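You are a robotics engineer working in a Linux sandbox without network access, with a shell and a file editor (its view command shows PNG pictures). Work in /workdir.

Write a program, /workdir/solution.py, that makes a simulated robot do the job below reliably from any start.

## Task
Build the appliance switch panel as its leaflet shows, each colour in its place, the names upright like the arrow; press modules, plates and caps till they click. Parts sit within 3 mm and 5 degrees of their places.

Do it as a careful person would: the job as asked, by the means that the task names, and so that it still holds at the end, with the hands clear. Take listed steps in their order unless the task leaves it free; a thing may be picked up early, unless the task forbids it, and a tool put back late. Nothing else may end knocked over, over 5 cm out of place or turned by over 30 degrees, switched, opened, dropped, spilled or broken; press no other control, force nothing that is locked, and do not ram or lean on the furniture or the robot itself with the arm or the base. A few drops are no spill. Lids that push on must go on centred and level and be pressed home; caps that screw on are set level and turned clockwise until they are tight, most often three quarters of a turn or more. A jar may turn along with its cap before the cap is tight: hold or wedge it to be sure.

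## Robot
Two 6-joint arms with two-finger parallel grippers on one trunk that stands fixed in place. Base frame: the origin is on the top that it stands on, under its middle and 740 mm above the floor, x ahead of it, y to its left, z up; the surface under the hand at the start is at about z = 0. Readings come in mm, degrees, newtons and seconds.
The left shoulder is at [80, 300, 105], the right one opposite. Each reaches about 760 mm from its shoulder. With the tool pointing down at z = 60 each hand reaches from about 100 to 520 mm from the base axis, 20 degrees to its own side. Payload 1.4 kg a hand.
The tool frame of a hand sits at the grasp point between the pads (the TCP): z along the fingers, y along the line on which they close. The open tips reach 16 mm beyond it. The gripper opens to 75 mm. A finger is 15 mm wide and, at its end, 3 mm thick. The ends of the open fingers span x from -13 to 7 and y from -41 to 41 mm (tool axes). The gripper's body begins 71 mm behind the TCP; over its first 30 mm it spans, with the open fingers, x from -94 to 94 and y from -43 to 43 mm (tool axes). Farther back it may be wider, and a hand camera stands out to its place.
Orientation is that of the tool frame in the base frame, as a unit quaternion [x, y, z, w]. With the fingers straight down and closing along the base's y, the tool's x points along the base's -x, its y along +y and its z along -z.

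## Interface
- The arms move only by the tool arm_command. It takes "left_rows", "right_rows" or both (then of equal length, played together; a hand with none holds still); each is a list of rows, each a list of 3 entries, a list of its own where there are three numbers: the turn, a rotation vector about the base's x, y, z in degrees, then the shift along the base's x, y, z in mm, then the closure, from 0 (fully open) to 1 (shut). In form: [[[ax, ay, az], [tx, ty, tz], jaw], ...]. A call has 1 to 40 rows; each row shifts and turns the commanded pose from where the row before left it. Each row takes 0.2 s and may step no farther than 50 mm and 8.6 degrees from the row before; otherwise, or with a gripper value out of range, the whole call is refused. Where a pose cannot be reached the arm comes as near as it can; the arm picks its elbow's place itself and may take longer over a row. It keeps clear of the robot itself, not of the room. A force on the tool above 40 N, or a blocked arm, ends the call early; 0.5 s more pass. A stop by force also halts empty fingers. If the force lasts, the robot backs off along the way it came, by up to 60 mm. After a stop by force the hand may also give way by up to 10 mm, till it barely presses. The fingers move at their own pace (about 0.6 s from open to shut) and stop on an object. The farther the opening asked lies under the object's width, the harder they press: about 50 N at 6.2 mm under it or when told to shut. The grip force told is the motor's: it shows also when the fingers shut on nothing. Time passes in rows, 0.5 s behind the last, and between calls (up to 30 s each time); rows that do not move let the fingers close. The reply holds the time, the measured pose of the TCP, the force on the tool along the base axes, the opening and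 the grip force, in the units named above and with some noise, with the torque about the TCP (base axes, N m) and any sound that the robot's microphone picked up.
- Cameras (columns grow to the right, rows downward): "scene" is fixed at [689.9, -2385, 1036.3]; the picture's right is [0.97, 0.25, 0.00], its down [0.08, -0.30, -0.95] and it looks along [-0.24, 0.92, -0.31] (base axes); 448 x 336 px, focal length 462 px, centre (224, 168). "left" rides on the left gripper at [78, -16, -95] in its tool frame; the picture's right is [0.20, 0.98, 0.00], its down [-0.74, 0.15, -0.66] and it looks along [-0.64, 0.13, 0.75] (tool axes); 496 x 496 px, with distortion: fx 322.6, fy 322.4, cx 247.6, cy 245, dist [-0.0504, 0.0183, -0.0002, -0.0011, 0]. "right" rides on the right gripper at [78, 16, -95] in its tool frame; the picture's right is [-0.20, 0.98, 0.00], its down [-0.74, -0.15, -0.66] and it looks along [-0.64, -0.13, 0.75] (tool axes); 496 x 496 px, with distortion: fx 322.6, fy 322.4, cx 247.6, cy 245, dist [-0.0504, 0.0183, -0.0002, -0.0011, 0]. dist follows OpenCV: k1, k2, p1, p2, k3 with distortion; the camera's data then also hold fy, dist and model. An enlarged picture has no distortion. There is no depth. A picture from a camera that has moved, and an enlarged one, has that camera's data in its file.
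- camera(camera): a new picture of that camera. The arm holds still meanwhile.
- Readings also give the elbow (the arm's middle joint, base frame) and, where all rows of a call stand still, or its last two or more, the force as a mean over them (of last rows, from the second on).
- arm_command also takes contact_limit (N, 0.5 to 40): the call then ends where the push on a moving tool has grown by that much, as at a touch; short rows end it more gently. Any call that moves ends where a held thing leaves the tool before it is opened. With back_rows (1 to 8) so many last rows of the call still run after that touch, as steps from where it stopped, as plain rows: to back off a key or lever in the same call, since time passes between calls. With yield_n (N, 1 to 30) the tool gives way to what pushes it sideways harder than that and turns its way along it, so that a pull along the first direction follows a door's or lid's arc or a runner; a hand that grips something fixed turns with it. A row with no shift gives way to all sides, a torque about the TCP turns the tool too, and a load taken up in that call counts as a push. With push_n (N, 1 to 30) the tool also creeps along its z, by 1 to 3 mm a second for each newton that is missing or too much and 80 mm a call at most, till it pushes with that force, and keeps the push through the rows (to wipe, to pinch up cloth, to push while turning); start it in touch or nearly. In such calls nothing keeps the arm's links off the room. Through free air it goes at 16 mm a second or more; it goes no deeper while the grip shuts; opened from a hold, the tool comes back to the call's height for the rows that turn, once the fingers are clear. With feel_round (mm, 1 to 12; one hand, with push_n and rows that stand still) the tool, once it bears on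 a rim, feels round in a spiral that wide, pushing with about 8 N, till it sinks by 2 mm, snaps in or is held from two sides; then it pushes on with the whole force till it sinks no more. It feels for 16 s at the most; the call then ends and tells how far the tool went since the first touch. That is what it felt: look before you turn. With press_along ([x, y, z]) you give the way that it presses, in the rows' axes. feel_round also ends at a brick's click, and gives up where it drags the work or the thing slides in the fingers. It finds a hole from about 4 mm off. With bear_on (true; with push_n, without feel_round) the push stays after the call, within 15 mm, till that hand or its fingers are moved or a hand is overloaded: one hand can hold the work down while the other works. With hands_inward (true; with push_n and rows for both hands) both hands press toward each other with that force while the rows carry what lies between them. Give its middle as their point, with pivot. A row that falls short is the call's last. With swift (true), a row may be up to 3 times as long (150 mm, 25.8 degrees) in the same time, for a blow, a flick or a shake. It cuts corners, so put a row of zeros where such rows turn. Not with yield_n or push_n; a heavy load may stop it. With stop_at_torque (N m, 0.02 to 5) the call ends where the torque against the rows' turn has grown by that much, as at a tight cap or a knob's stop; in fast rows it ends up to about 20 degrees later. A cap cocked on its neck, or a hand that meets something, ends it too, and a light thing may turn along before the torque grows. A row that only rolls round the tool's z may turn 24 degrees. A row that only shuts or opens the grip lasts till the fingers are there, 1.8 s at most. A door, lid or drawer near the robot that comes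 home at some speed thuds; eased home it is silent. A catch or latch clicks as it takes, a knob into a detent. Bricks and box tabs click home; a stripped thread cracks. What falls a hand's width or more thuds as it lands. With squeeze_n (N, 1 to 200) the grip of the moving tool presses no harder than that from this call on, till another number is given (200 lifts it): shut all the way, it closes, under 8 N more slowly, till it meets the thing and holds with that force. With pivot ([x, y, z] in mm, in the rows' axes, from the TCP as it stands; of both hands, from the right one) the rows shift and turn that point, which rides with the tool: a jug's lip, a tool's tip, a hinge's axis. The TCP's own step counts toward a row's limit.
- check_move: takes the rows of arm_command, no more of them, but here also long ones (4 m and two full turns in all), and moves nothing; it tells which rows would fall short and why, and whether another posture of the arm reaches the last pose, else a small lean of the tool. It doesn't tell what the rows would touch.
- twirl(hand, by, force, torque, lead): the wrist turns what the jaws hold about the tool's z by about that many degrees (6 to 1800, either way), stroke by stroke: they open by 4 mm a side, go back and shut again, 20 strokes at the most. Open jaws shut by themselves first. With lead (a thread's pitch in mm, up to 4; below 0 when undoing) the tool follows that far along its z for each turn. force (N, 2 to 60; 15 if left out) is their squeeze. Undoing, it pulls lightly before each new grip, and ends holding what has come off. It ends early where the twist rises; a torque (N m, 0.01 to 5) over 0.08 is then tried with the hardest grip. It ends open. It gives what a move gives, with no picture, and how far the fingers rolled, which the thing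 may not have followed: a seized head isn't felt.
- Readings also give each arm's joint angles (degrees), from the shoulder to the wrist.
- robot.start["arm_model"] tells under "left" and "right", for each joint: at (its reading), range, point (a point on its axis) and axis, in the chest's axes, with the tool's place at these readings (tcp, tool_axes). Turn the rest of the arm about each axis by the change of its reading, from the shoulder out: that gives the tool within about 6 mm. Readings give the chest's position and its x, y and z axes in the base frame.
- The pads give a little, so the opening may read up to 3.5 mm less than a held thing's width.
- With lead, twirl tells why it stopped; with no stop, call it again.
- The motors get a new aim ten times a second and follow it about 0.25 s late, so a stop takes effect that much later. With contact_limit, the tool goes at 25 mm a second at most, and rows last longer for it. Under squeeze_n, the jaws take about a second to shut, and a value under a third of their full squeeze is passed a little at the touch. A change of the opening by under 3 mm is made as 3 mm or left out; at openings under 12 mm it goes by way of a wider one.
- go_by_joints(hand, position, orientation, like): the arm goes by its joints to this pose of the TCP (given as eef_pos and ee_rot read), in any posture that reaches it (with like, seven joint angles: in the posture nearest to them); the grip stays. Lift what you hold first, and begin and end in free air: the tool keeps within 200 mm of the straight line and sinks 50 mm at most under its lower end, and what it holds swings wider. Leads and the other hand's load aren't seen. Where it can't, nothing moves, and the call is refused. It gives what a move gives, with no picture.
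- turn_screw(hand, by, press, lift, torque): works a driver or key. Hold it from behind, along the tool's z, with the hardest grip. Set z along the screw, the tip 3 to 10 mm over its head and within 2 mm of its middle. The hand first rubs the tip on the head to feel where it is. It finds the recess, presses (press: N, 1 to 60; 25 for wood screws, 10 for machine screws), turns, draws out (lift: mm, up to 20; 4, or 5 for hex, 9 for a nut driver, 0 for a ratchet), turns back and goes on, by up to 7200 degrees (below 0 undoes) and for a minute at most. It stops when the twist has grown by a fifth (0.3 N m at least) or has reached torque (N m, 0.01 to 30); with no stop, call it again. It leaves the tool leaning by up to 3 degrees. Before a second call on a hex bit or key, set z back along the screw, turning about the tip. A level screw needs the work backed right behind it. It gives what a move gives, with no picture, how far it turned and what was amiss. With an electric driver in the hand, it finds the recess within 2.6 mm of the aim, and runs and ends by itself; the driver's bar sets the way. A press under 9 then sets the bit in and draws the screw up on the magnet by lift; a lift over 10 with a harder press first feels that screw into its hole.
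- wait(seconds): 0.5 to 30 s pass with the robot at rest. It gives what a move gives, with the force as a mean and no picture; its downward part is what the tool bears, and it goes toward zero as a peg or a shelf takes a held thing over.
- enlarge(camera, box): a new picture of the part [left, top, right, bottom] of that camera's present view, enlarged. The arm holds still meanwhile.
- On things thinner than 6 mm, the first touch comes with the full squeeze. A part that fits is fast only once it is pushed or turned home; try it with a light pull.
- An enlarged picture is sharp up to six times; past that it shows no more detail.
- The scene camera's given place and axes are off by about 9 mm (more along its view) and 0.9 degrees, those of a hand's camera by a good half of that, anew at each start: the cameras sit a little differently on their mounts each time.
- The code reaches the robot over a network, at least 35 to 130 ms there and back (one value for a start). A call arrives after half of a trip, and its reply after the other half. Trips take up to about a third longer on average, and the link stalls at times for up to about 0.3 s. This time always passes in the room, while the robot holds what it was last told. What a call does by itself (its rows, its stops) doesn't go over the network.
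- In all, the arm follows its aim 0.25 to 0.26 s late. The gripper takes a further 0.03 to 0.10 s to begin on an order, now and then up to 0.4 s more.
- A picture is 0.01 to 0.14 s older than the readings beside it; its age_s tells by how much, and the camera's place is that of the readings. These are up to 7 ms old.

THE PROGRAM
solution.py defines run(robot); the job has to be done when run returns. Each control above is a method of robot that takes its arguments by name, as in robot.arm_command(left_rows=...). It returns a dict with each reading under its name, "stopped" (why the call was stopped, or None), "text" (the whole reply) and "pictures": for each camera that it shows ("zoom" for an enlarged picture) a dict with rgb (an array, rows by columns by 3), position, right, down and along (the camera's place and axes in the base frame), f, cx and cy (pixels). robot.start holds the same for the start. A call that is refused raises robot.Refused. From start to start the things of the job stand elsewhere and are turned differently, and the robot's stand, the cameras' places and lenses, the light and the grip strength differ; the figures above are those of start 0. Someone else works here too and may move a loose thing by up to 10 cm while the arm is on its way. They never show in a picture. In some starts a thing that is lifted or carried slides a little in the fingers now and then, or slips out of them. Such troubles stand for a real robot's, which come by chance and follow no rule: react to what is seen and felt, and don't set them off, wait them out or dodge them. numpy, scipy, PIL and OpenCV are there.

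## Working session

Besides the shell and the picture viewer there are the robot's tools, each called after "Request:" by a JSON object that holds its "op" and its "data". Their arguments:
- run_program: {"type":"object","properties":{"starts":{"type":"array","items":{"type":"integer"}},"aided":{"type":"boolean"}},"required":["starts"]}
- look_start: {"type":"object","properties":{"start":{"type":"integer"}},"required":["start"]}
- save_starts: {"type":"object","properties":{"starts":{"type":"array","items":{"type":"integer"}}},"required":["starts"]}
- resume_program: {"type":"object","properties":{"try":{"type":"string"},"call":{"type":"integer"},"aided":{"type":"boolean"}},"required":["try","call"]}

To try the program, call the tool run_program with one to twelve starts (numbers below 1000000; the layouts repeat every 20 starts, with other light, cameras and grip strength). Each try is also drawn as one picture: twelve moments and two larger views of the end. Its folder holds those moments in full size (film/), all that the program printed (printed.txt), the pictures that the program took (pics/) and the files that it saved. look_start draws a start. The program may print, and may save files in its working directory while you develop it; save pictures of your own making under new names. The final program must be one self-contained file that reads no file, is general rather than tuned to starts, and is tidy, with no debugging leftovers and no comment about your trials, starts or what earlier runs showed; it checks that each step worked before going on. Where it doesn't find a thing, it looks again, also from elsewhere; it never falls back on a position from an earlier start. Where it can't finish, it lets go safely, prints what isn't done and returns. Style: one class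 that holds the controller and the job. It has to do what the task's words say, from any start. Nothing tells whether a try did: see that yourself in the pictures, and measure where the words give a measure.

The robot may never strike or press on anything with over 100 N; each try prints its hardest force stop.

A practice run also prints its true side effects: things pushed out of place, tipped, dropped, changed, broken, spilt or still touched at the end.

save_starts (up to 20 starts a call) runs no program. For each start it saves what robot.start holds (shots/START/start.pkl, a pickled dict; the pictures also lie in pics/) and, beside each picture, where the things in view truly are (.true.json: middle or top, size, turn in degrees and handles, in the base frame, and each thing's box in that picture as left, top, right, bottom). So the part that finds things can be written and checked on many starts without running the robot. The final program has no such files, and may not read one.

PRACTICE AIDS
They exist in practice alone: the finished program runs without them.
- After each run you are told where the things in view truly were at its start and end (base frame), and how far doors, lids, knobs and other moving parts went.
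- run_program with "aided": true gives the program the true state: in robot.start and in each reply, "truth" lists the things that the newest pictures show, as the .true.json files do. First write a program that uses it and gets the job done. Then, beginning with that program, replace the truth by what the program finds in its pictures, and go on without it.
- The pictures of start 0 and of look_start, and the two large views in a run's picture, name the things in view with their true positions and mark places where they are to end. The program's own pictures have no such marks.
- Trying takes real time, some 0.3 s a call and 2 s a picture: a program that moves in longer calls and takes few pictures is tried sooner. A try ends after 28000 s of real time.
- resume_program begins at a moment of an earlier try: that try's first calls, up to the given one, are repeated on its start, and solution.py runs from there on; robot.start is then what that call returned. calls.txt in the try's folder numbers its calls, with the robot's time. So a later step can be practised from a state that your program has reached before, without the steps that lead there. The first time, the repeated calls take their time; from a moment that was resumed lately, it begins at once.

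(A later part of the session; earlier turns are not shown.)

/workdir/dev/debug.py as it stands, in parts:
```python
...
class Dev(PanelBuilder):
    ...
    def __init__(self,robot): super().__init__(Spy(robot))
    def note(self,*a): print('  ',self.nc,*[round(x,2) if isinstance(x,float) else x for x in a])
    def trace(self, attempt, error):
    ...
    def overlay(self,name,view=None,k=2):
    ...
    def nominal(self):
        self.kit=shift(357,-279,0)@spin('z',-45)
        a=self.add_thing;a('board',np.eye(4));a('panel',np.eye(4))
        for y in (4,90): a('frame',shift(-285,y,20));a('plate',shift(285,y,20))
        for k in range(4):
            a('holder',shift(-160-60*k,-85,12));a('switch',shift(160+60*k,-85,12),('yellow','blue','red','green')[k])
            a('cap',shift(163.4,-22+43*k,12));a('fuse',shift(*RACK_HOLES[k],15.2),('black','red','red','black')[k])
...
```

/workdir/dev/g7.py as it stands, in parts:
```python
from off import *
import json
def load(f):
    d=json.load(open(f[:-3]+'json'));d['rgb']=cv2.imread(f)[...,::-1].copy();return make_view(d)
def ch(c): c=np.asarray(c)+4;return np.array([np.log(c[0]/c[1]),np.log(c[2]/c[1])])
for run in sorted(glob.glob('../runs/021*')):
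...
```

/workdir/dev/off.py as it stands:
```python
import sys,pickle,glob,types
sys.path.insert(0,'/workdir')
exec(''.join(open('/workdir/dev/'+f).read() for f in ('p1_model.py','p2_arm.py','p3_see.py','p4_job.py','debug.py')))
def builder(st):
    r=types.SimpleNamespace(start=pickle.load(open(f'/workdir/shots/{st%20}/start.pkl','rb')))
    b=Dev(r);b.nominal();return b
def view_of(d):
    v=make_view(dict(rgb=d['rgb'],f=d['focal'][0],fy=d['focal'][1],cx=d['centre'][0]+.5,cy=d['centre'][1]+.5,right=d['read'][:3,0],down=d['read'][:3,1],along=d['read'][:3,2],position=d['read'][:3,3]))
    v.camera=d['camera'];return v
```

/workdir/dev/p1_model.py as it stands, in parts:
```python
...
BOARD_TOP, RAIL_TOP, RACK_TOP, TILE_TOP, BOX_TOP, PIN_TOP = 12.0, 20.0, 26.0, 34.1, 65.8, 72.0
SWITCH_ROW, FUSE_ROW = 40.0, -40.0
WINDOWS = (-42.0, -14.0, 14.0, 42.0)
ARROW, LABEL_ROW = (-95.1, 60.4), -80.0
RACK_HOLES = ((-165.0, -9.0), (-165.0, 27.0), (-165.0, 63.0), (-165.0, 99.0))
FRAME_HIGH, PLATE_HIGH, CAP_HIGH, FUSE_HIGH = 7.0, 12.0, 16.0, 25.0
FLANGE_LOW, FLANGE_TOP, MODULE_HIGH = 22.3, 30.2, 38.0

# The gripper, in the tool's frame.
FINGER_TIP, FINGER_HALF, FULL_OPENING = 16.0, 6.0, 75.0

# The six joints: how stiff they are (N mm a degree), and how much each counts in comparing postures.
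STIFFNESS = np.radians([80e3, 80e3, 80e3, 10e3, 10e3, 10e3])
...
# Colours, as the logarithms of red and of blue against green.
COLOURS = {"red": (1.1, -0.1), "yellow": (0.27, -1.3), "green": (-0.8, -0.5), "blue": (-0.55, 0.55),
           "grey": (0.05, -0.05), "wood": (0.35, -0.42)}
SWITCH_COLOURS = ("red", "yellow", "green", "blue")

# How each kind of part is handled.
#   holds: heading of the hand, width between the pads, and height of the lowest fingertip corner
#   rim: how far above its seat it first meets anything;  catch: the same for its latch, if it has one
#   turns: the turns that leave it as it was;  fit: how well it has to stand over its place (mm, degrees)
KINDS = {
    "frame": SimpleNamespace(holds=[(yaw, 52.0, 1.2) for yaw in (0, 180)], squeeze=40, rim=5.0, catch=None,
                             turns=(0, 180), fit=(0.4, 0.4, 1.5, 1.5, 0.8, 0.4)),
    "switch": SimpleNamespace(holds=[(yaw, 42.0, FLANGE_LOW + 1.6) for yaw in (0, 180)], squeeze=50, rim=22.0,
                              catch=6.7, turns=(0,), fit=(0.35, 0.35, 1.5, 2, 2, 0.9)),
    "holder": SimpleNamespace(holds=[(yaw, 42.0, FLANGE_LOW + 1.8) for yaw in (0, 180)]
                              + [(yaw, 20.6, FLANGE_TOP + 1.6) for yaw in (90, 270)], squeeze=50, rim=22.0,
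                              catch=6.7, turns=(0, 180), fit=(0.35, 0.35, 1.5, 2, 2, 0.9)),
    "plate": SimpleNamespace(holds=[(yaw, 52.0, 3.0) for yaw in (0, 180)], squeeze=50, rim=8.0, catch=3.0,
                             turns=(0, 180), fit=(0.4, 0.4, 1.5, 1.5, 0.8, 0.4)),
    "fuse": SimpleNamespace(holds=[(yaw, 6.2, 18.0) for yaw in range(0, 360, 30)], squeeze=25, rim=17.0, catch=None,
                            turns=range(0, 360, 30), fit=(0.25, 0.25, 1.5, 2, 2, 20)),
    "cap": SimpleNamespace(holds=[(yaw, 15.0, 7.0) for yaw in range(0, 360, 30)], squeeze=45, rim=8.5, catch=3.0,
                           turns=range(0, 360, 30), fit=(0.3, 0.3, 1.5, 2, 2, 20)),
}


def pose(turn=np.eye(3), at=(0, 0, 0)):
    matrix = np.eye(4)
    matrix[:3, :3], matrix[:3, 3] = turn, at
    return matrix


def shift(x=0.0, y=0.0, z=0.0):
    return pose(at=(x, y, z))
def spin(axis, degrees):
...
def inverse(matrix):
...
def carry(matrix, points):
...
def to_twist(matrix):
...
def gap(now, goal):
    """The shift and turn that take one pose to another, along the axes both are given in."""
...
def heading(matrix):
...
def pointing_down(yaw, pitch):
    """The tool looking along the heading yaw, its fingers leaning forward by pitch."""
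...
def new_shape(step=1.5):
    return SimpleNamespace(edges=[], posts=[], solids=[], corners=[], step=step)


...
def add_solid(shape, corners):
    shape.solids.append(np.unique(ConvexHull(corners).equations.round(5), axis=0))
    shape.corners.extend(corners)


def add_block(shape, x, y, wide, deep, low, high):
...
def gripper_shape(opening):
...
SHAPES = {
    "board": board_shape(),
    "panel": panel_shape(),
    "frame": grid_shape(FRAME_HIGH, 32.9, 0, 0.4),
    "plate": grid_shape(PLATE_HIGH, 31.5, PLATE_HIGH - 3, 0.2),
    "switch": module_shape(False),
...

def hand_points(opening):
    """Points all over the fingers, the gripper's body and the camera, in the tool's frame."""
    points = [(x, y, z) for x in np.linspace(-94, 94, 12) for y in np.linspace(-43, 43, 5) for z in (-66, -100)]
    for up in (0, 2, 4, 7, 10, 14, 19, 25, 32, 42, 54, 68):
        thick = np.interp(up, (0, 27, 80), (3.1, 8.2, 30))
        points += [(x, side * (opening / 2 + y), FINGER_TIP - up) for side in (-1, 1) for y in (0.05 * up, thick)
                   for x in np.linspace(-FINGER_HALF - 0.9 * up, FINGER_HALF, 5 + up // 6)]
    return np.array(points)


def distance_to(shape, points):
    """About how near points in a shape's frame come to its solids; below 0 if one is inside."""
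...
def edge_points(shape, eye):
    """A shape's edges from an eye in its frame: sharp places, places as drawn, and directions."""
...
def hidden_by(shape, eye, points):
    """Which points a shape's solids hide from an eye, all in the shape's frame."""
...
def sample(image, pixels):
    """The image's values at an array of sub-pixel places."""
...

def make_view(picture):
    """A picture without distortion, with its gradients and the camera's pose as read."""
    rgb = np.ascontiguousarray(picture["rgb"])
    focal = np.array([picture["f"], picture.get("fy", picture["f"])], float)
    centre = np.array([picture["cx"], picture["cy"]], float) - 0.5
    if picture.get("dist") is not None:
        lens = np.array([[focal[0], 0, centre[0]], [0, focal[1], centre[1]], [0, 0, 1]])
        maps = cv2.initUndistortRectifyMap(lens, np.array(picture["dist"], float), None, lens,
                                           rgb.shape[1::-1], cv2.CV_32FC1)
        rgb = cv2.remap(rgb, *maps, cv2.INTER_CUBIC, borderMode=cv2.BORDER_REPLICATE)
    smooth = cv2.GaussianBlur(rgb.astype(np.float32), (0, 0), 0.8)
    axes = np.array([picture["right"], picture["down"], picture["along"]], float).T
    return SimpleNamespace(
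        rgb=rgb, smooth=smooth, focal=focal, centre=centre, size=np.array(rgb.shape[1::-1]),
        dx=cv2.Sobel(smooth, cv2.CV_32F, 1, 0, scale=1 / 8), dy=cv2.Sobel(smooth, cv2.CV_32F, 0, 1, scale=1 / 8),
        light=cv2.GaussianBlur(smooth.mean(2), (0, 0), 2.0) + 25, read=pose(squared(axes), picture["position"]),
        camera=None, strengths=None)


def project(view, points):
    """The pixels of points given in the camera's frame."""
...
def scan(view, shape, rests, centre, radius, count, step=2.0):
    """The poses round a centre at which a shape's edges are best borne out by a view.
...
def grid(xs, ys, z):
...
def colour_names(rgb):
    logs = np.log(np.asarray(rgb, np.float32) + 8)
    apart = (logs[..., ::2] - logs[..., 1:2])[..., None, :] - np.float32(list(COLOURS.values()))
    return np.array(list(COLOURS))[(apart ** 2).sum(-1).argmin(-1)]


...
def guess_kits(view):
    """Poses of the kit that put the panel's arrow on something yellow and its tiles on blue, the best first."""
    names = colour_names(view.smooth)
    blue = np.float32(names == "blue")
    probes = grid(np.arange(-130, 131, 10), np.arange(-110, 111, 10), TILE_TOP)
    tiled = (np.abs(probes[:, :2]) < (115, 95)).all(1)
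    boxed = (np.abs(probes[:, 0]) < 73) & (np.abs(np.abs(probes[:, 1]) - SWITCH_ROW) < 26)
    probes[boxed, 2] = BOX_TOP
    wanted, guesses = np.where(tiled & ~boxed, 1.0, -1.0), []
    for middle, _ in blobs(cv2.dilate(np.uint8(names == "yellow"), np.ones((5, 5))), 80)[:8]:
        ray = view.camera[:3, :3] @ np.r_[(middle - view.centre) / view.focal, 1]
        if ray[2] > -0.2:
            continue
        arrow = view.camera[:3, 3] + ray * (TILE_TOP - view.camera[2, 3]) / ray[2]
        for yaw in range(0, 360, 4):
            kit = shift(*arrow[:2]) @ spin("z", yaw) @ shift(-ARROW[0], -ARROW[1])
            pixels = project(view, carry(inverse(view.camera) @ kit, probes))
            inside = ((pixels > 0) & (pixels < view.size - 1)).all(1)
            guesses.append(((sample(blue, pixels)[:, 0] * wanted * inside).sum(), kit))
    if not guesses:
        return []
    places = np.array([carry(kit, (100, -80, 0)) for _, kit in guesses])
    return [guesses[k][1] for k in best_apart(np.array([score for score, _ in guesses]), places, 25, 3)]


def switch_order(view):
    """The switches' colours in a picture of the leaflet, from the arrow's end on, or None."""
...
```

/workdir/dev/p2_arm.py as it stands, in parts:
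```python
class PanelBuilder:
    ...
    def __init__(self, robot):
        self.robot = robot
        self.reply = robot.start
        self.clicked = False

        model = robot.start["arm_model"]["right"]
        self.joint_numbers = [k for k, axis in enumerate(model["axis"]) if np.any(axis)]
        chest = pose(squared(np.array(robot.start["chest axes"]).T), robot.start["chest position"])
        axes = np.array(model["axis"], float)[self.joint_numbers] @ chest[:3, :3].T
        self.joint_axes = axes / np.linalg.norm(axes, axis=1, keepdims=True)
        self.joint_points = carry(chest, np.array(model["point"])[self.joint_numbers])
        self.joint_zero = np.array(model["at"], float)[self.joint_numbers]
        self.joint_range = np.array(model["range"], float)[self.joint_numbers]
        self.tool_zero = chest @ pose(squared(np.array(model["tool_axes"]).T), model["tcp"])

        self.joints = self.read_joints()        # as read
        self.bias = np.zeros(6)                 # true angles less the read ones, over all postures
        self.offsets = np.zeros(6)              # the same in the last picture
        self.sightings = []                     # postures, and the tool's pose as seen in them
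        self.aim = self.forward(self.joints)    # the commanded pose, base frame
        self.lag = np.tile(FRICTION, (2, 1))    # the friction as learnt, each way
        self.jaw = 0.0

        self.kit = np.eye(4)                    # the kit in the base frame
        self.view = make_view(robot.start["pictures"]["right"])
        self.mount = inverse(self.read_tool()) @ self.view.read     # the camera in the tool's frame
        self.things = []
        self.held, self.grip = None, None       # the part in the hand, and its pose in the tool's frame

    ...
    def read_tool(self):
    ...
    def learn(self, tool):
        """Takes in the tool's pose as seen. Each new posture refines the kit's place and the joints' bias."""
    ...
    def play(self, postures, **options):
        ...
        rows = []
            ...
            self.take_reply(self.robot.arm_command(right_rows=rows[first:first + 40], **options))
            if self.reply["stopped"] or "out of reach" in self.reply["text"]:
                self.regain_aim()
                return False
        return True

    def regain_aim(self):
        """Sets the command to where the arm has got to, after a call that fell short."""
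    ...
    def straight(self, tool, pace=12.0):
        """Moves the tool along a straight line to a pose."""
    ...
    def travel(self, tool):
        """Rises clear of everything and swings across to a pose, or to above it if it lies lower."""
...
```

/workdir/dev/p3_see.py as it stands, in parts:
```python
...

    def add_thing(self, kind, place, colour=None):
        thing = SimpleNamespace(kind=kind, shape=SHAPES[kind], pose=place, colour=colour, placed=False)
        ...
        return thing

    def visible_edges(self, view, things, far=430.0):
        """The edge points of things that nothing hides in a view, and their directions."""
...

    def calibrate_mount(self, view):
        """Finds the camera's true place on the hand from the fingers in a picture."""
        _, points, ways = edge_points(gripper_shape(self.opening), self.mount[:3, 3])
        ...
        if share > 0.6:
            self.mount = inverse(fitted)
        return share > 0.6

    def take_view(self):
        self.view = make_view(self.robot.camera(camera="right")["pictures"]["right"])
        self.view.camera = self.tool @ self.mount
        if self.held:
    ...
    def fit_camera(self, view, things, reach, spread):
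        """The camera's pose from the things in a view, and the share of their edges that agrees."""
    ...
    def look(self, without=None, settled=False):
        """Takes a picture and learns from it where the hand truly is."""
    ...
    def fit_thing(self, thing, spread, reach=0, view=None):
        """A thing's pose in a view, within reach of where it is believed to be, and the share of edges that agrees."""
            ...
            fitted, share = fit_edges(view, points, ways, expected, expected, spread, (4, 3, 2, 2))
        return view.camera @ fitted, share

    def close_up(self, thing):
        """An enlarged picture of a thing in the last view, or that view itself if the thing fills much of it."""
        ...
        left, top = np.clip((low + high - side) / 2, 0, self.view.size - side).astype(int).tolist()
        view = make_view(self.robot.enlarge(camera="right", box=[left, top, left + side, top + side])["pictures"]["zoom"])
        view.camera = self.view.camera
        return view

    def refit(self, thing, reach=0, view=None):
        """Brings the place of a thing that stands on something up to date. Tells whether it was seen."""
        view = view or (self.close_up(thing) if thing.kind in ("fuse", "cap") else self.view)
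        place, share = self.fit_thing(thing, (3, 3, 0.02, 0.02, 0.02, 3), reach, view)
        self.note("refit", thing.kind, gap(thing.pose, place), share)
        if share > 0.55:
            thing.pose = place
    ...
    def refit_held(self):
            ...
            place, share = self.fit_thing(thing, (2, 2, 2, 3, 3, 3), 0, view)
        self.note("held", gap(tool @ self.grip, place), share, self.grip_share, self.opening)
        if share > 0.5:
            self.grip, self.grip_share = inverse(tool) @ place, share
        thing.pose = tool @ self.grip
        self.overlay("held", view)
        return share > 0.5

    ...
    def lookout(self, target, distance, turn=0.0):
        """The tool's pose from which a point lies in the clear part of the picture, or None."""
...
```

```bash
cd /workdir && python3 - <<'E'
s=open('dev/p1_model.py').read()
a=s.index('COLOURS = {');b=s.index('SWITCH_COLOURS')
s=s[:a]+'''COLOURS = {"red": (0.8, -0.1), "yellow": (0.14, -1.05), "green": (-0.6, -0.4), "blue": (-0.42, 0.48),
           "grey": (-0.03, 0.02), "wood": (0.2, -0.33)}
'''+s[b:]
s=s.replace('''def make_view(picture):
    """A picture without distortion, with its gradients and the camera's pose as read."""''','''def make_view(picture, balance=1.0):
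    """A picture without distortion and colour cast, with its gradients and the camera's pose as read."""''')
s=s.replace("cv2.GaussianBlur(rgb.astype(np.float32), (0, 0), 0.8)","cv2.GaussianBlur(np.float32(rgb * balance), (0, 0), 0.8)")
s=s.replace("np.log(np.asarray(rgb, np.float32) + 8)","np.log(np.asarray(rgb, np.float32) + 4)")
s=s.replace('''    names = colour_names(view.smooth)
    blue = np.float32(names == "blue")
''','''    yellow = np.uint8(colour_names(view.smooth) == "yellow")
    blue = np.clip(4 * np.log((view.smooth[..., 2] + 4) / (view.smooth[..., 0] + 4)) - 0.5, -0.5, 1)
''').replace('''cv2.dilate(np.uint8(names == "yellow"), np.ones((5, 5)))''','''cv2.dilate(yellow, np.ones((5, 5)))''')
open('dev/p1_model.py','w').write(s)
s=open('dev/p3_see.py').read()
s=s.replace('''        """Finds the camera's true place on the hand from the fingers in a picture."""''','''        """Finds the camera's true place on the hand, and its colour cast, from the grey fingers in a picture."""''')
s=s.replace('''            self.mount = inverse(fitted)
        return share > 0.6''','''            self.mount = inverse(fitted)
            pads = [(x, side * (self.opening / 2 + y), z) for side in (-1, 1)
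                    for x, y, z in ((6, 4, -5), (6, 5, -15), (6, 8, -25), (6, 10, -35), (-10, 0, -10), (-15, 1, -20))]
            grey = np.median(sample(np.float32(view.rgb), project(view, carry(fitted, pads))), axis=0) + 4
            self.balance = grey.mean() / grey
        return share > 0.6''')
s=s.replace('''["pictures"]["right"])''','''["pictures"]["right"], self.balance)''')
s=s.replace('''        view = make_view(self.robot.enlarge(camera="right", box=[left, top, left + side, top + side])["pictures"]["zoom"])
        view.camera = self.view.camera
        return view
''','''        return self.enlarged([left, top, left + side, top + side])
''').replace('''    def close_up(''','''    def enlarged(self, box):
        view = make_view(self.robot.enlarge(camera="right", box=box)["pictures"]["zoom"], self.balance)
        view.camera = self.view.camera
        return view

    def close_up(''')
open('dev/p3_see.py','w').write(s)
s=open('dev/p2_arm.py').read()
s=s.replace('''        self.things = []
''','''        self.balance = np.ones(3)               # takes out the camera's colour cast
        self.things = []
''')
s=s.replace('''tool's frame

    # ---''','''tool's frame
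        self.grip_share = 0.0                   # how well its edges were last seen

    # ---''')
open('dev/p2_arm.py','w').write(s)
s=open('dev/off.py').read()
s=s.replace("def view_of(d):","def view_of(d,bal=1.):").replace("position=d['read'][:3,3]))","position=d['read'][:3,3]),bal)")
s+='''import json
def load(f,bal=1.):
    d=json.load(open(f[:-3]+'json'));d['rgb']=cv2.imread(f)[...,::-1].copy();return make_view(d,bal)
'''
open('dev/off.py','w').write(s)
E
cd dev; cat > g5.py <<'E'
from off import *
import time
for run in sorted(glob.glob('../runs/021*')):
    st=int(run.split('start')[1]);b=builder(st);b.things=b.things[:2]
    v0=load(run+'/pics/000_right.png');b.mount=inverse(b.read_tool())@v0.read
    nom=b.mount.copy();b.calibrate_mount(v0)
    for f in sorted(glob.glob(run+'/pics/00[5-9]_right.png')):
        v=load(f,b.balance);cam=v.read@inverse(nom)@b.mount;v.camera=cam;t=time.time();G=guess_kits(v);out=[]
        for g in G:
            v.camera=inverse(g)@cam;c,s=b.fit_camera(v,b.things,44,(15,15,15,4,4,4));k=cam@inverse(c)
            out.append(f'({g[0,3]:.0f},{g[1,3]:.0f},{heading(g):.0f})->({k[0,3]:.0f},{k[1,3]:.0f},{heading(k):.0f}) {s:.2f}')
        print(st,f[-13:-10],round(time.time()-t,1),*out)
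    if st==113:
        V=pickle.load(open('../runs/021_start113/views.pkl','rb'))
        for k,d in enumerate(V):
            o=switch_order(view_of(d,b.balance))
            if o: print(k,o)
E
python3 g5.py
```

```text
101 006 1.0 (354,-272,-48)->(357,-271,-46) 0.88 (370,-268,-40)->(359,-274,-40) 0.36 (339,-273,-56)->(345,-272,-54) 0.32
101 009 1.0 (335,-282,-48)->(343,-278,-46) 0.67 (350,-278,-40)->(343,-278,-46) 0.68 (319,-283,-56)->(329,-283,-54) 0.30
107 006 1.0 (336,-280,-40)->(334,-276,-43) 0.88 (321,-283,-48)->(324,-267,-48) 0.36 (382,-331,128)->(375,-296,130) 0.26
107 009 0.9 (346,-306,-44)->(357,-307,-43) 0.69 (361,-302,-36)->(359,-306,-41) 0.52 (330,-309,-52)->(334,-319,-51) 0.26
113 006 1.0 (354,-291,-44)->(356,-290,-45) 0.91 (369,-286,-36)->(360,-290,-39) 0.33 (417,-363,128)->(404,-312,129) 0.27
113 009 0.9 (372,-286,-44)->(367,-286,-45) 0.71 (357,-288,-52)->(363,-285,-49) 0.36 (387,-281,-36)->(374,-284,-41) 0.40
1 ['red', 'yellow', 'green', 'blue']
14 ['red', 'yellow', 'green', 'blue']
15 ['red', 'yellow', 'green', 'blue']
16 ['red', 'yellow', 'green', 'blue']
118 006 0.8 (361,-260,-48)->(362,-262,-44) 0.90 (377,-256,-40)->(362,-262,-44) 0.88 (1425,-409,-100)->(1425,-409,-100) 0.00
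118 009 1.0 (342,-260,-44)->(342,-256,-44) 0.68 (326,-263,-52)->(342,-256,-44) 0.66 (357,-255,-36)->(351,-259,-38) 0.31
123 006 1.1 (363,-275,-40)->(362,-276,-41) 0.89 (378,-269,-32)->(369,-275,-36) 0.34 (437,-347,128)->(422,-296,129) 0.23
123 009 0.8 (378,-258,-40)->(373,-257,-41) 0.75 (363,-261,-48)->(368,-258,-45) 0.40 (393,-252,-32)->(387,-250,-34) 0.36
136 006 0.9 (346,-290,-44)->(349,-287,-46) 0.91 (361,-285,-36)->(353,-292,-38) 0.34 (331,-292,-52)->(328,-263,-48) 0.35
136 009 1.0 (361,-297,-44)->(360,-297,-45) 0.71 (345,-300,-52)->(347,-307,-48) 0.38 (376,-292,-36)->(372,-293,-39) 0.41
```

```bash
cd /workdir && python3 - <<'E'
s=open('dev/p1_model.py').read()
a=s.index('# How each kind of part is handled.');b=s.index('def pose(')
s=s[:a]+'''# How each kind of part is handled.
#   count: how many the kit has;  turns: the turns that leave it as it was
#   holds: heading of the hand, width between the pads, and height of the lowest fingertip corner
#   rim: how far above its seat it first meets anything;  catch: the same for its latch, if it has one
#   fit: how well it has to stand over its place (mm along, and degrees about, each axis)
ANY_WAY = tuple(range(0, 360, 30))
KINDS = {
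    "frame": SimpleNamespace(count=2, turns=(0, 180), holds=[(yaw, 52.0, 1.2) for yaw in (0, 180)],
                             squeeze=40, rim=5.0, catch=None, fit=(0.4, 0.4, 1.5, 1.5, 0.8, 0.4)),
    "switch": SimpleNamespace(count=4, turns=(0,), holds=[(yaw, 42.0, FLANGE_LOW + 1.6) for yaw in (0, 180)],
                              squeeze=50, rim=22.0, catch=6.7, fit=(0.35, 0.35, 1.5, 2, 2, 0.9)),
    "holder": SimpleNamespace(count=4, turns=(0, 180), holds=[(yaw, 42.0, FLANGE_LOW + 1.8) for yaw in (0, 180)]
                              + [(yaw, 20.6, FLANGE_TOP + 1.6) for yaw in (90, 270)],
                              squeeze=50, rim=22.0, catch=6.7, fit=(0.35, 0.35, 1.5, 2, 2, 0.9)),
    "plate": SimpleNamespace(count=2, turns=(0, 180), holds=[(yaw, 52.0, 3.0) for yaw in (0, 180)],
                             squeeze=50, rim=8.0, catch=3.0, fit=(0.4, 0.4, 1.5, 1.5, 0.8, 0.4)),
    "fuse": SimpleNamespace(count=4, turns=ANY_WAY, holds=[(yaw, 6.2, 17.5) for yaw in ANY_WAY],
                            squeeze=25, rim=16.5, catch=None, fit=(0.22, 0.22, 1.5, 2, 2, 20)),
    "cap": SimpleNamespace(count=4, turns=ANY_WAY, holds=[(yaw, 15.0, 7.0) for yaw in ANY_WAY],
                           squeeze=45, rim=8.5, catch=3.0, fit=(0.3, 0.3, 1.5, 2, 2, 20)),
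}

# The points of the board that the hand looks at in a search: first those that show all of it.
STATIONS = [(220, -30), (240, 60), (-240, 60), (-240, -60), (0, 0), (330, -40), (-330, 20), (120, -110), (-120, -110),
            (120, 100), (-120, 100), (400, 60), (380, -150), (240, -180), (60, -190), (-400, -60), (-400, 100)]


'''+s[b:]
s=s.replace('''FLANGE_LOW, FLANGE_TOP, MODULE_HIGH = 22.3, 30.2, 38.0
''','''FLANGE_LOW, FLANGE_TOP, MODULE_HIGH = 22.3, 30.2, 38.0
FRAME_SEAT, MODULE_SEAT, PLATE_SEAT, FUSE_SEAT, CAP_SEAT, RACK_SEAT = 66.0, 51.0, 73.3, 72.5, 89.0, 15.3
''')
s=s.replace("corners=[], step=step)","corners=[], cores=[], step=step)").replace('''    shape.corners.extend(corners)
''','''    shape.corners.extend(corners)
    shape.cores.append(np.mean(corners, axis=0))
''')
s=s.replace('''def hand_points(opening):''','''def new_thing(kind, place):
    return SimpleNamespace(kind=kind, shape=SHAPES[kind], pose=place, colour=None, placed=False)


def leaflet_steps(order, labels):
    """The slots of each step of the leaflet. A slot's base is the slot whose part carries it."""
    def slot(kind, x, y, z, base=None, colour=None):
        name = f"{colour + ' ' if colour else ''}{kind} {WINDOWS.index(x) + 1 if x else 1 + (y < 0)}"
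        return SimpleNamespace(name=name, kind=kind, place=shift(x, y, z), base=base, colour=colour, thing=None)

    frames = [slot("frame", 0, y, FRAME_SEAT) for y in (SWITCH_ROW, FUSE_ROW)]
    switches = [slot("switch", x, SWITCH_ROW, MODULE_SEAT, frames[0], colour) for x, colour in zip(WINDOWS, order)]
    holders = [slot("holder", x, FUSE_ROW, MODULE_SEAT, frames[1]) for x in WINDOWS]
    plates = [slot("plate", 0, y, PLATE_SEAT, frame) for y, frame in zip((SWITCH_ROW, FUSE_ROW), frames)]
    fuses = [slot("fuse", x, FUSE_ROW, FUSE_SEAT, holder, label) for x, holder, label in zip(WINDOWS, holders, labels)]
    caps = [slot("cap", x, FUSE_ROW, CAP_SEAT, holder) for x, holder in zip(WINDOWS, holders)]
    return [frames, switches[::-1], holders[::-1], plates, fuses[::-1], caps[::-1]]


def hand_points(opening):''')
open('dev/p1_model.py','w').write(s)

s=open('dev/p2_arm.py').read()
s=s.replace('''        self.things = []
''','''        self.things = [new_thing("board", np.eye(4)), new_thing("panel", np.eye(4))]
        self.steps = []
''')
s=s.replace('''        self.grip_share = 0.0                   # how well its edges were last seen
''','''        self.grip_share = 0.0                   # how well its edges were last seen
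        self.grip_width = 0.0
''')
s=s.replace('''            if self.reply["stopped"] or "out of reach" in self.reply["text"]:
                self.regain_aim()
                return False
''','''            short = self.reply["stopped"] or "out of reach" in self.reply["text"]
            if short:
                self.regain_aim()
            if self.held and self.opening < self.grip_width - 3:
                raise LookupError("it slipped out of the fingers")
            if short:
                return False
''')
open('dev/p2_arm.py','w').write(s)

s=open('dev/p3_see.py').read()
a=s.index('    def add_thing(');b=s.index('    def visible_edges')
s=s[:a]+s[b:]
a=s.index('    def visible_edges');b=s.index('    def calibrate_mount')
s=s[:a]+'''    def in_sight(self, view, points, things=(), far=430.0):
        """Which points lie in a view with nothing before them: not the hand, the known things or the given ones."""
        seen = carry(inverse(view.camera), points)
        pixels = project(view, seen)
        clear = (seen[:, 2] > 30) & (seen[:, 2] < far) & (pixels > 5).all(1) & (pixels < view.size - 6).all(1)
        hiders = {id(thing): (thing.shape, thing.pose) for thing in (*self.things, *things)}
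        for shape, place in [(gripper_shape(self.opening), view.camera @ inverse(self.mount)), *hiders.values()]:
            back = inverse(place)
            clear[clear] = ~hidden_by(shape, carry(back, view.camera[:3, 3]), carry(back, points[clear]))
        return clear

    def visible_edges(self, view, things):
        """The edge points of things that nothing hides in a view, and their directions."""
        parts = []
        for thing in things:
            sharp, drawn, ways = edge_points(thing.shape, carry(inverse(thing.pose), view.camera[:3, 3]))
            parts.append(np.c_[carry(thing.pose, sharp), carry(thing.pose, drawn), ways @ thing.pose[:3, :3].T])
        edges = np.vstack(parts)
        edges = edges[self.in_sight(view, edges[:, :3], things)]
        return edges[:, 3:6], edges[:, 6:]

    def colours_at(self, view, thing, points):
        """The colours of those points of a thing's surface that a view shows."""
        points = carry(thing.pose, points)
        points = points[self.in_sight(view, points, [thing])]
        return sample(view.smooth, project(view, carry(inverse(view.camera), points))) if len(points) else np.zeros((0, 3))

'''+s[b:]
s=s.replace('''        return view.camera @ fitted, share
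''','''        return view.camera @ fitted, share * min(1.0, len(points) / 40)
''',1)
s=s.replace('''        self.note("refit", thing.kind, gap(thing.pose, place), share)
''','''        self.note("refit", thing.kind, gap(thing.pose, place), share, quiet=share > 0.62)
''')
s=s.replace('''self.grip_share, self.opening)
''','''self.grip_share, self.opening,
                  quiet=share > 0.6 and np.abs(gap(tool @ self.grip, place) / (1, 1, 1, 2, 2, 2)).max() < 0.9)
''').replace('''        self.overlay("held", view)
''','')
open('dev/p3_see.py','w').write(s)
E
cat > dev/p4_find.py <<'E'
    # ------------------------------------------------------------------ finding

    def find_kit(self):
        """Looks round the shoulder until the panel is seen, and takes the kit's frame from it."""
        calibrated = self.calibrate_mount(self.view)
        self.straight(shift(z=50) @ self.tool, 25.0)
        for reach, turn in itertools.product((300, 420), (0, -45, 45, -90)):
            self.kit, self.sightings = np.eye(4), []
            self.travel(self.lookout(self.joint_points[0] * (1, 1, 0) + carry(spin("z", turn), (reach, 0, 30)), 320))
            calibrated = calibrated or self.calibrate_mount(self.take_view())
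            view = self.take_view()
            read, fits = view.camera, []
            for kit in guess_kits(view):
                view.camera = inverse(kit) @ read
                view.camera = self.fit_camera(view, self.things[:2], 44, (15, 15, 15, 4, 4, 4))[0]
                fits.append(self.fit_camera(view, self.things[:2], 8, (3, 3, 3, 1, 1, 1)))
            view.camera, share = max(fits, key=lambda found: found[1], default=(read, 0.0))
            if share > 0.65:
                self.kit = read @ inverse(view.camera)
                self.learn(view.camera @ inverse(self.mount))
                return
        raise RuntimeError("the panel was not found")

    def look_at(self, point, distance=290.0):
        """Takes the hand to where it sees a point, and looks. Tells whether that worked."""
        tool = self.lookout((*point[:2], 20.0), distance)
        if tool is not None:
            self.travel(tool)
        return tool is not None and self.look()

    def read_labels(self):
        """The fuses' colours, from the labels on the panel."""
        for point in ((0, -20), (0, -80), (40, -60), (-40, -60)):
            if self.look_at(point):
                labels = [self.colours_at(self.view, self.things[1], grid(x + np.arange(-9, 10), LABEL_ROW + np.arange(-5, 6), TILE_TOP))
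                          for x in WINDOWS]
                if min(len(label) for label in labels) > 120:
                    self.note("labels", [np.mean(colour_names(label) == "red").round(2) for label in labels])
                    return ["red" if np.mean(colour_names(label) == "red") > 0.12 else "black" for label in labels]
        raise RuntimeError("the labels could not be read")

    def read_leaflet(self):
        """The switches' order, from the leaflet's pictures. The hand looks for them from over the panel."""
        for yaw, pitch in itertools.product((90, 60, 120, 30, 150), (40, 28)):
            self.travel(shift(0, -20, 190) @ pointing_down(yaw, pitch))
            self.look()
            for left in (0, 236, 118):
                order = switch_order(self.enlarged([left, 30, left + 260, 290]))
                if order:
                    return order
        raise RuntimeError("the leaflet could not be read")

    def stands_free(self, thing):
        """Whether a thing's pose can be: it rests on something, and is inside nothing."""
        edges, cores = carry(thing.pose, thing.shape.edges[:, :3]), carry(thing.pose, thing.shape.cores)
        feet = edges[edges[:, 2] < edges[:, 2].min() + 1.0] - (0, 0, 2.5)

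        def depth(points):
            return -min(distance_to(other.shape, carry(inverse(other.pose), points)) for other in self.things)

        return depth(edges) < 2.5 and depth(cores) < 0 and (feet[:, 2].min() < 0 or depth(feet) > 0)

    def inspect(self, thing):
        """Checks a supposed part in a close picture, and reads its colour and which way round it is."""
        view = self.close_up(thing)
        if not self.refit(thing, 2, view):
            return False
        if thing.kind == "fuse":
            angles = np.radians(np.arange(0, 360, 15))
            patch = [(3.1 * np.cos(a), 3.1 * np.sin(a), z) for a in angles for z in (13, 15, 17)]
        elif thing.kind in ("frame", "plate"):
            patch = grid(np.arange(-68, 69, 4), (-21, 21), thing.shape.corners[:, 2].max())
        else:
            patch = grid((-4, 0, 4), (-4, 0, 4) if thing.kind == "cap" else (-12, -9, 9, 12), thing.shape.corners[:, 2].max())
        colours = self.colours_at(view, thing, patch)
        if len(colours) < 5:
            return False
        colour = np.median(colours, axis=0)
        name, light = str(colour_names(colour)), colour.mean() / np.median(self.view.light - 25)
        self.note("inspect", thing.kind, thing.pose[:3, 3].round(), name, colour.round(), light, quiet=True)
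        if thing.kind == "fuse":
            thing.colour = "red" if name == "red" else "black"
        if thing.kind == "switch":
            thing.colour = name
            return name in SWITCH_COLOURS and self.read_name(thing, view)
        return name != "wood" or thing.kind in ("fuse", "plate")

    def read_name(self, thing, view):
        """Turns a switch's pose so that its name is upright: the name is on the lower half of the rocker."""
        lettering = []
        for side in (-1, 1):
            colours = self.colours_at(view, thing, grid(np.arange(-7, 7.1, 0.5), side * np.arange(4.5, 10, 0.5), MODULE_HIGH + 0.4))
            if len(colours) < 150:
                return False
            lettering.append(np.log(colours + 4).std(0).max())
        self.note("name", thing.colour, np.array(lettering), quiet=lettering[0] > 3 * lettering[1])
        if lettering[1] > lettering[0]:
            thing.pose = thing.pose @ spin("z", 180)
        return max(lettering) > 2 * min(lettering)

    def missing(self, kinds):
        return [kind for kind in kinds if sum(thing.kind == kind for thing in self.things) < KINDS[kind].count]

    def sight(self, kinds, centre, levels):
        """Adds the missing parts that the last view shows round a point, standing at one of the levels."""
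        found = []
        for kind in self.missing(kinds):
            if kind == "fuse":
                holes = [shift(*hole, RACK_SEAT) for hole in RACK_HOLES if np.linalg.norm(np.subtract(hole, centre)) < 140]
                found += [(0.0, new_thing(kind, hole)) for hole in holes]
                continue
            yaws = {"frame": range(0, 180, 4), "plate": range(0, 180, 4), "cap": (0,)}.get(kind, range(0, 180, 10))
            for level in levels:
                for place, score in scan(self.view, SHAPES[kind], [shift(z=level) @ spin("z", yaw) for yaw in yaws], centre, 170, 8):
                    thing = new_thing(kind, place)
                    thing.pose, share = self.fit_thing(thing, ON_LEVEL, 3)
                    if share > 0.5 and self.stands_free(thing):
                        self.note("seen", kind, to_twist(thing.pose).round(), score, share, quiet=True)
                        found.append((share, thing))
        for _, thing in sorted(found, key=lambda entry: -entry[0]):
            taken = any(np.linalg.norm(other.pose[:3, 3] - thing.pose[:3, 3]) < 8 for other in self.things[2:])
            if self.missing([thing.kind]) and not taken and (thing.kind == "fuse" or self.stands_free(thing)) and self.inspect(thing):
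                self.things.append(thing)
                self.note("found", thing.kind, thing.colour, to_twist(thing.pose).round(), quiet=not self.steps)

    def search(self, kinds, near=None):
        """Looks for the missing parts of some kinds: round a point if one is given, then all over the board and round it."""
        stations, levels = STATIONS, (BOARD_TOP, RAIL_TOP)
        if near is not None:
            stations = [near[:2]] + sorted(STATIONS, key=lambda point: np.linalg.norm(near[:2] - point))
            levels += (0.0, TILE_TOP)
        for centre in stations:
            if self.missing(kinds) and self.look_at(centre):
                self.overlay("search")
                self.sight(kinds, centre, levels)

E
sed -i 's/^# The points of the board that the hand/# How far the pose of a thing that rests on a known level may stray in a fit.\nON_LEVEL = (3, 3, 0.02, 0.02, 0.02, 3)\n\n# The points of the board that the hand/' dev/p1_model.py
sed -i 's/self.fit_thing(thing, (3, 3, 0.02, 0.02, 0.02, 3), reach, view)/self.fit_thing(thing, ON_LEVEL, reach, view)/' dev/p3_see.py
git -C /workdir status >/dev/null 2>&1 || echo nogit; mkdir -p old; cp dev/p4_job.py old/p4_job_v1.py; mv dev/p4_job.py dev/p5_job.py
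sed -i 's/p4_job.py/p4_find.py p5_job.py/g' dev/build.sh; sed -i "s/'p4_job.py'/'p4_find.py','p5_job.py'/" dev/off.py
python3 - <<'E'
s=open('/workdir/dev/debug.py').read()
s=s.replace("def note(self,*a): print('  ',self.nc,*[round(x,2) if isinstance(x,float) else x for x in a])","def note(self,*a,quiet=False):\n        line=' '.join(str(round(float(x),2) if isinstance(x,(float,np.floating)) else x) for x in (self.nc,)+a)\n        open('log.txt','a').write(line+'\\n')\n        if self.verbose or not quiet: print('  ',line)")
s=s.replace("a=self.add_thing;a('board',np.eye(4));a('panel',np.eye(4))","def a(k,p,c=None): t=new_thing(k,p);t.colour=c;self.things.append(t)")
open('/workdir/dev/debug.py','w').write(s)
E
cd dev; cat > g8.py <<'E'
from off import *
import time
b=builder(13);b.things=b.things[:2];b.verbose=True
b.calibrate_mount(load('../runs/021_start113/pics/000_right.png'))
V=pickle.load(open('../runs/021_start113/views.pkl','rb'));b.close_up=lambda t:b.view
for k,c in ((8,(190,0)),(11,(300,0)),(5,(-240,60)),(4,(-250,-60))):
    d=V[k];b.mount=d['mount'];b.view=view_of(d,b.balance);t=time.time();b.sight(list(KINDS),c,(12,20));print('---',k,round(time.time()-t,1),b.missing(KINDS))
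E
python3 g8.py | grep -v refit | cut -c1-110
```

```text
nogit
   0 seen frame [298. 101.  12.  -0.  -0.   0.] 0.52 0.57
   0 seen frame [300.   8.  12.   0.  -0.  -0.] 0.51 0.52
   0 seen frame [327. 101.  12.  -0.   0.   0.] 0.45 0.51
   0 seen frame [290.   6.  20.   0.  -0.  -0.] 0.62 0.63
   0 seen frame [269.   6.  20.   0.  -0.  -0.] 0.55 0.52
   0 seen frame [290.  94.  20.   0.  -0.   1.] 0.55 0.52
   0 seen frame [291.   6.  20.   0.  -0.  -0.] 0.54 0.62
   0 seen frame [297.   6.  20.   0.  -0.  -0.] 0.5 0.6
   0 seen frame [262.   6.  20.   0.  -0.  -0.] 0.5 0.51
   0 seen frame [319.   6.  20.   0.  -0.  -0.] 0.48 0.52
   0 seen switch [280. -85.  12.  -0.  -0.  -0.] 0.68 0.79
   0 seen switch [220. -85.  12.   0.  -0.  -0.] 0.64 0.83
   0 seen switch [160. -85.  12.   0.  -0.  -0.] 0.62 0.82
   0 seen switch [284.  -2.  12.  -0.   0.   0.] 0.55 0.53
   0 seen switch [284.  -2.  12.  -0.  -0.   0.] 0.5 0.52
   0 seen holder [280. -85.  12.  -0.   0.  -0.] 0.65 0.75
   0 seen holder [220. -85.  12.   0.   0.  -0.] 0.61 0.79
   0 seen holder [160. -85.  12.   0.   0.  -0.] 0.6 0.79
   0 seen plate [322.   7.  12.  -0.  -0.  -0.] 0.54 0.54
   0 seen plate [322.  95.  12.   0.  -0.   0.] 0.51 0.67
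   0 seen plate [300.   8.  12.  -0.  -0.  -0.] 0.48 0.55
   0 seen plate [285.   4.  20.   0.  -0.  -0.] 0.69 0.72
   0 seen plate [285.  90.  20.   0.  -0.   0.] 0.63 0.79
   0 seen plate [265.   4.  20.   0.   0.  -0.] 0.57 0.51
   0 seen plate [313.   4.  20.   0.   0.  -0.] 0.55 0.52
   0 seen plate [285.   4.  20.   0.  -0.  -0.] 0.53 0.72
   0 seen plate [313.  90.  20.   0.   0.   0.] 0.51 0.66
   0 seen plate [257.   4.  20.   0.   0.  -0.] 0.51 0.53
   0 seen plate [285.   4.  20.   0.   0.  -0.] 0.5 0.72
   0 seen cap [163.  21.  12.   0.  -0.  -0.] 0.64 0.86
   0 seen cap [164. -22.  12.  -0.  -0.  -0.] 0.63 0.86
   0 seen cap [163. 107.  12.   0.  -0.  -0.] 0.57 0.8
   0 seen cap [163.  64.  12.   0.  -0.   0.] 0.56 0.81
   0 seen cap [310. -98.  12.   0.   0.  -0.] 0.45 0.5
   0 inspect cap [163.  21.  12.] grey [46. 46. 46.] 0.6
   0 found cap None [163.  21.  12.   0.  -0.  -0.]
   0 inspect cap [164. -22.  12.] grey [46. 46. 47.] 0.6
   0 found cap None [164. -22.  12.  -0.  -0.  -0.]
   0 inspect switch [220. -85.  12.] blue [ 55.  86. 160.] 1.3
   0 name blue [0.29 0.02]
   0 found switch blue [220. -85.  12.   0.  -0.  -0.]
   0 inspect switch [160. -85.  12.] yellow [192. 160.  48.] 1.73
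   0 name yellow [0.1  0.02]
   0 found switch yellow [160. -85.  12.   0.  -0.  -0.]
   0 inspect cap [163.  64.  12.] grey [47. 46. 48.] 0.61
   0 found cap None [163.  64.  12.   0.  -0.   0.]
   0 inspect cap [163. 107.  12.] grey [48. 48. 49.] 0.63
   0 found cap None [163. 107.  12.   0.  -0.  -0.]
   0 inspect plate [285.  90.  20.] grey [104. 104. 106.] 1.36
   0 found plate None [285.  90.  20.   0.  -0.   0.]
   0 inspect switch [280. -85.  12.] red [169.  69.  62.] 1.3
   0 name red [0.14 0.02]
   0 found switch red [280. -85.  12.  -0.  -0.   0.]
   0 inspect plate [285.   4.  20.] grey [139. 138. 142.] 1.81
   0 found plate None [285.   4.  20.   0.  -0.  -0.]
--- 8 7.9 ['frame', 'switch', 'holder', 'fuse']
   0 seen frame [301. 100.  12.  -0.  -0.   0.] 0.46 0.5
   0 seen switch [340. -85.  12.  -0.  -0.   0.] 0.65 0.79
   0 seen holder [340. -85.  12.  -0.   0.   0.] 0.62 0.74
   0 inspect switch [340. -85.  12.] green [ 69. 135.  86.] 1.22
   0 name green [0.18 0.03]
   0 found switch green [340. -85.  12.  -0.  -0.   0.]
--- 11 4.7 ['frame', 'holder', 'fuse']
   0 seen frame [-259.   95.   12.    0.    0.    0.] 0.47 0.52
   0 seen frame [-285.   90.   20.    0.   -0.    0.] 0.64 0.9
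   0 seen frame [-285.    4.   20.    0.   -0.    0.] 0.63 0.91
   0 seen frame [-307.   90.   20.    0.   -0.    0.] 0.51 0.52
   0 seen frame [-307.    4.   20.    0.   -0.    0.] 0.49 0.53
   0 seen frame [-257.   90.   20.    0.    0.    0.] 0.49 0.65
   0 seen frame [-257.    4.   20.    0.   -0.    0.] 0.46 0.64
   0 seen holder [-293.   -5.   12.    0.   -0.   -0.] 0.44 0.51
   0 inspect frame [-285.    4.   20.] grey [62. 62. 65.] 0.89
   0 found frame None [-285.    4.   20.    0.   -0.    0.]
   0 inspect frame [-285.   90.   20.] grey [52. 52. 55.] 0.76
   0 found frame None [-285.   90.   20.    0.   -0.    0.]
   0 inspect fuse [-165.   -9.   15.] wood [51. 38. 26.] 0.55
   0 found fuse black [-165.   -9.   15.    0.    0.    0.]
   0 inspect fuse [-165.   26.   15.] red [88. 46. 29.] 0.77
   0 found fuse red [-165.   26.   15.    0.    0.   -0.]
   0 inspect fuse [-165.   63.   15.] wood [97. 59. 41.] 0.93
   0 found fuse black [-165.   63.   15.   -0.    0.    0.]
   0 inspect fuse [-165.   99.   15.] wood [79. 67. 48.] 0.92
   0 found fuse black [-165.   99.   15.   -0.    0.    0.]
--- 5 3.9 ['holder']
   0 seen holder [-340.  -85.   12.    0.    0.    0.] 0.64 0.87
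   0 seen holder [-280.  -85.   12.    0.   -0.   -0.] 0.64 0.77
   0 seen holder [-220.  -85.   12.    0.    0.    0.] 0.6 0.74
   0 seen holder [-220.  -78.   12.    0.    0.   -0.] 0.49 0.55
   0 inspect holder [-340.  -85.   12.] grey [237. 237. 240.] 3.05
   0 found holder None [-340.  -85.   12.    0.    0.    0.]
   0 inspect holder [-280.  -85.   12.] grey [233. 233. 236.] 2.99
   0 found holder None [-280.  -85.   12.    0.   -0.   -0.]
   0 inspect holder [-220.  -85.   12.] grey [228. 228. 231.] 2.94
   0 found holder None [-220.  -85.   12.    0.    0.    0.]
--- 4 1.8 ['holder']
```

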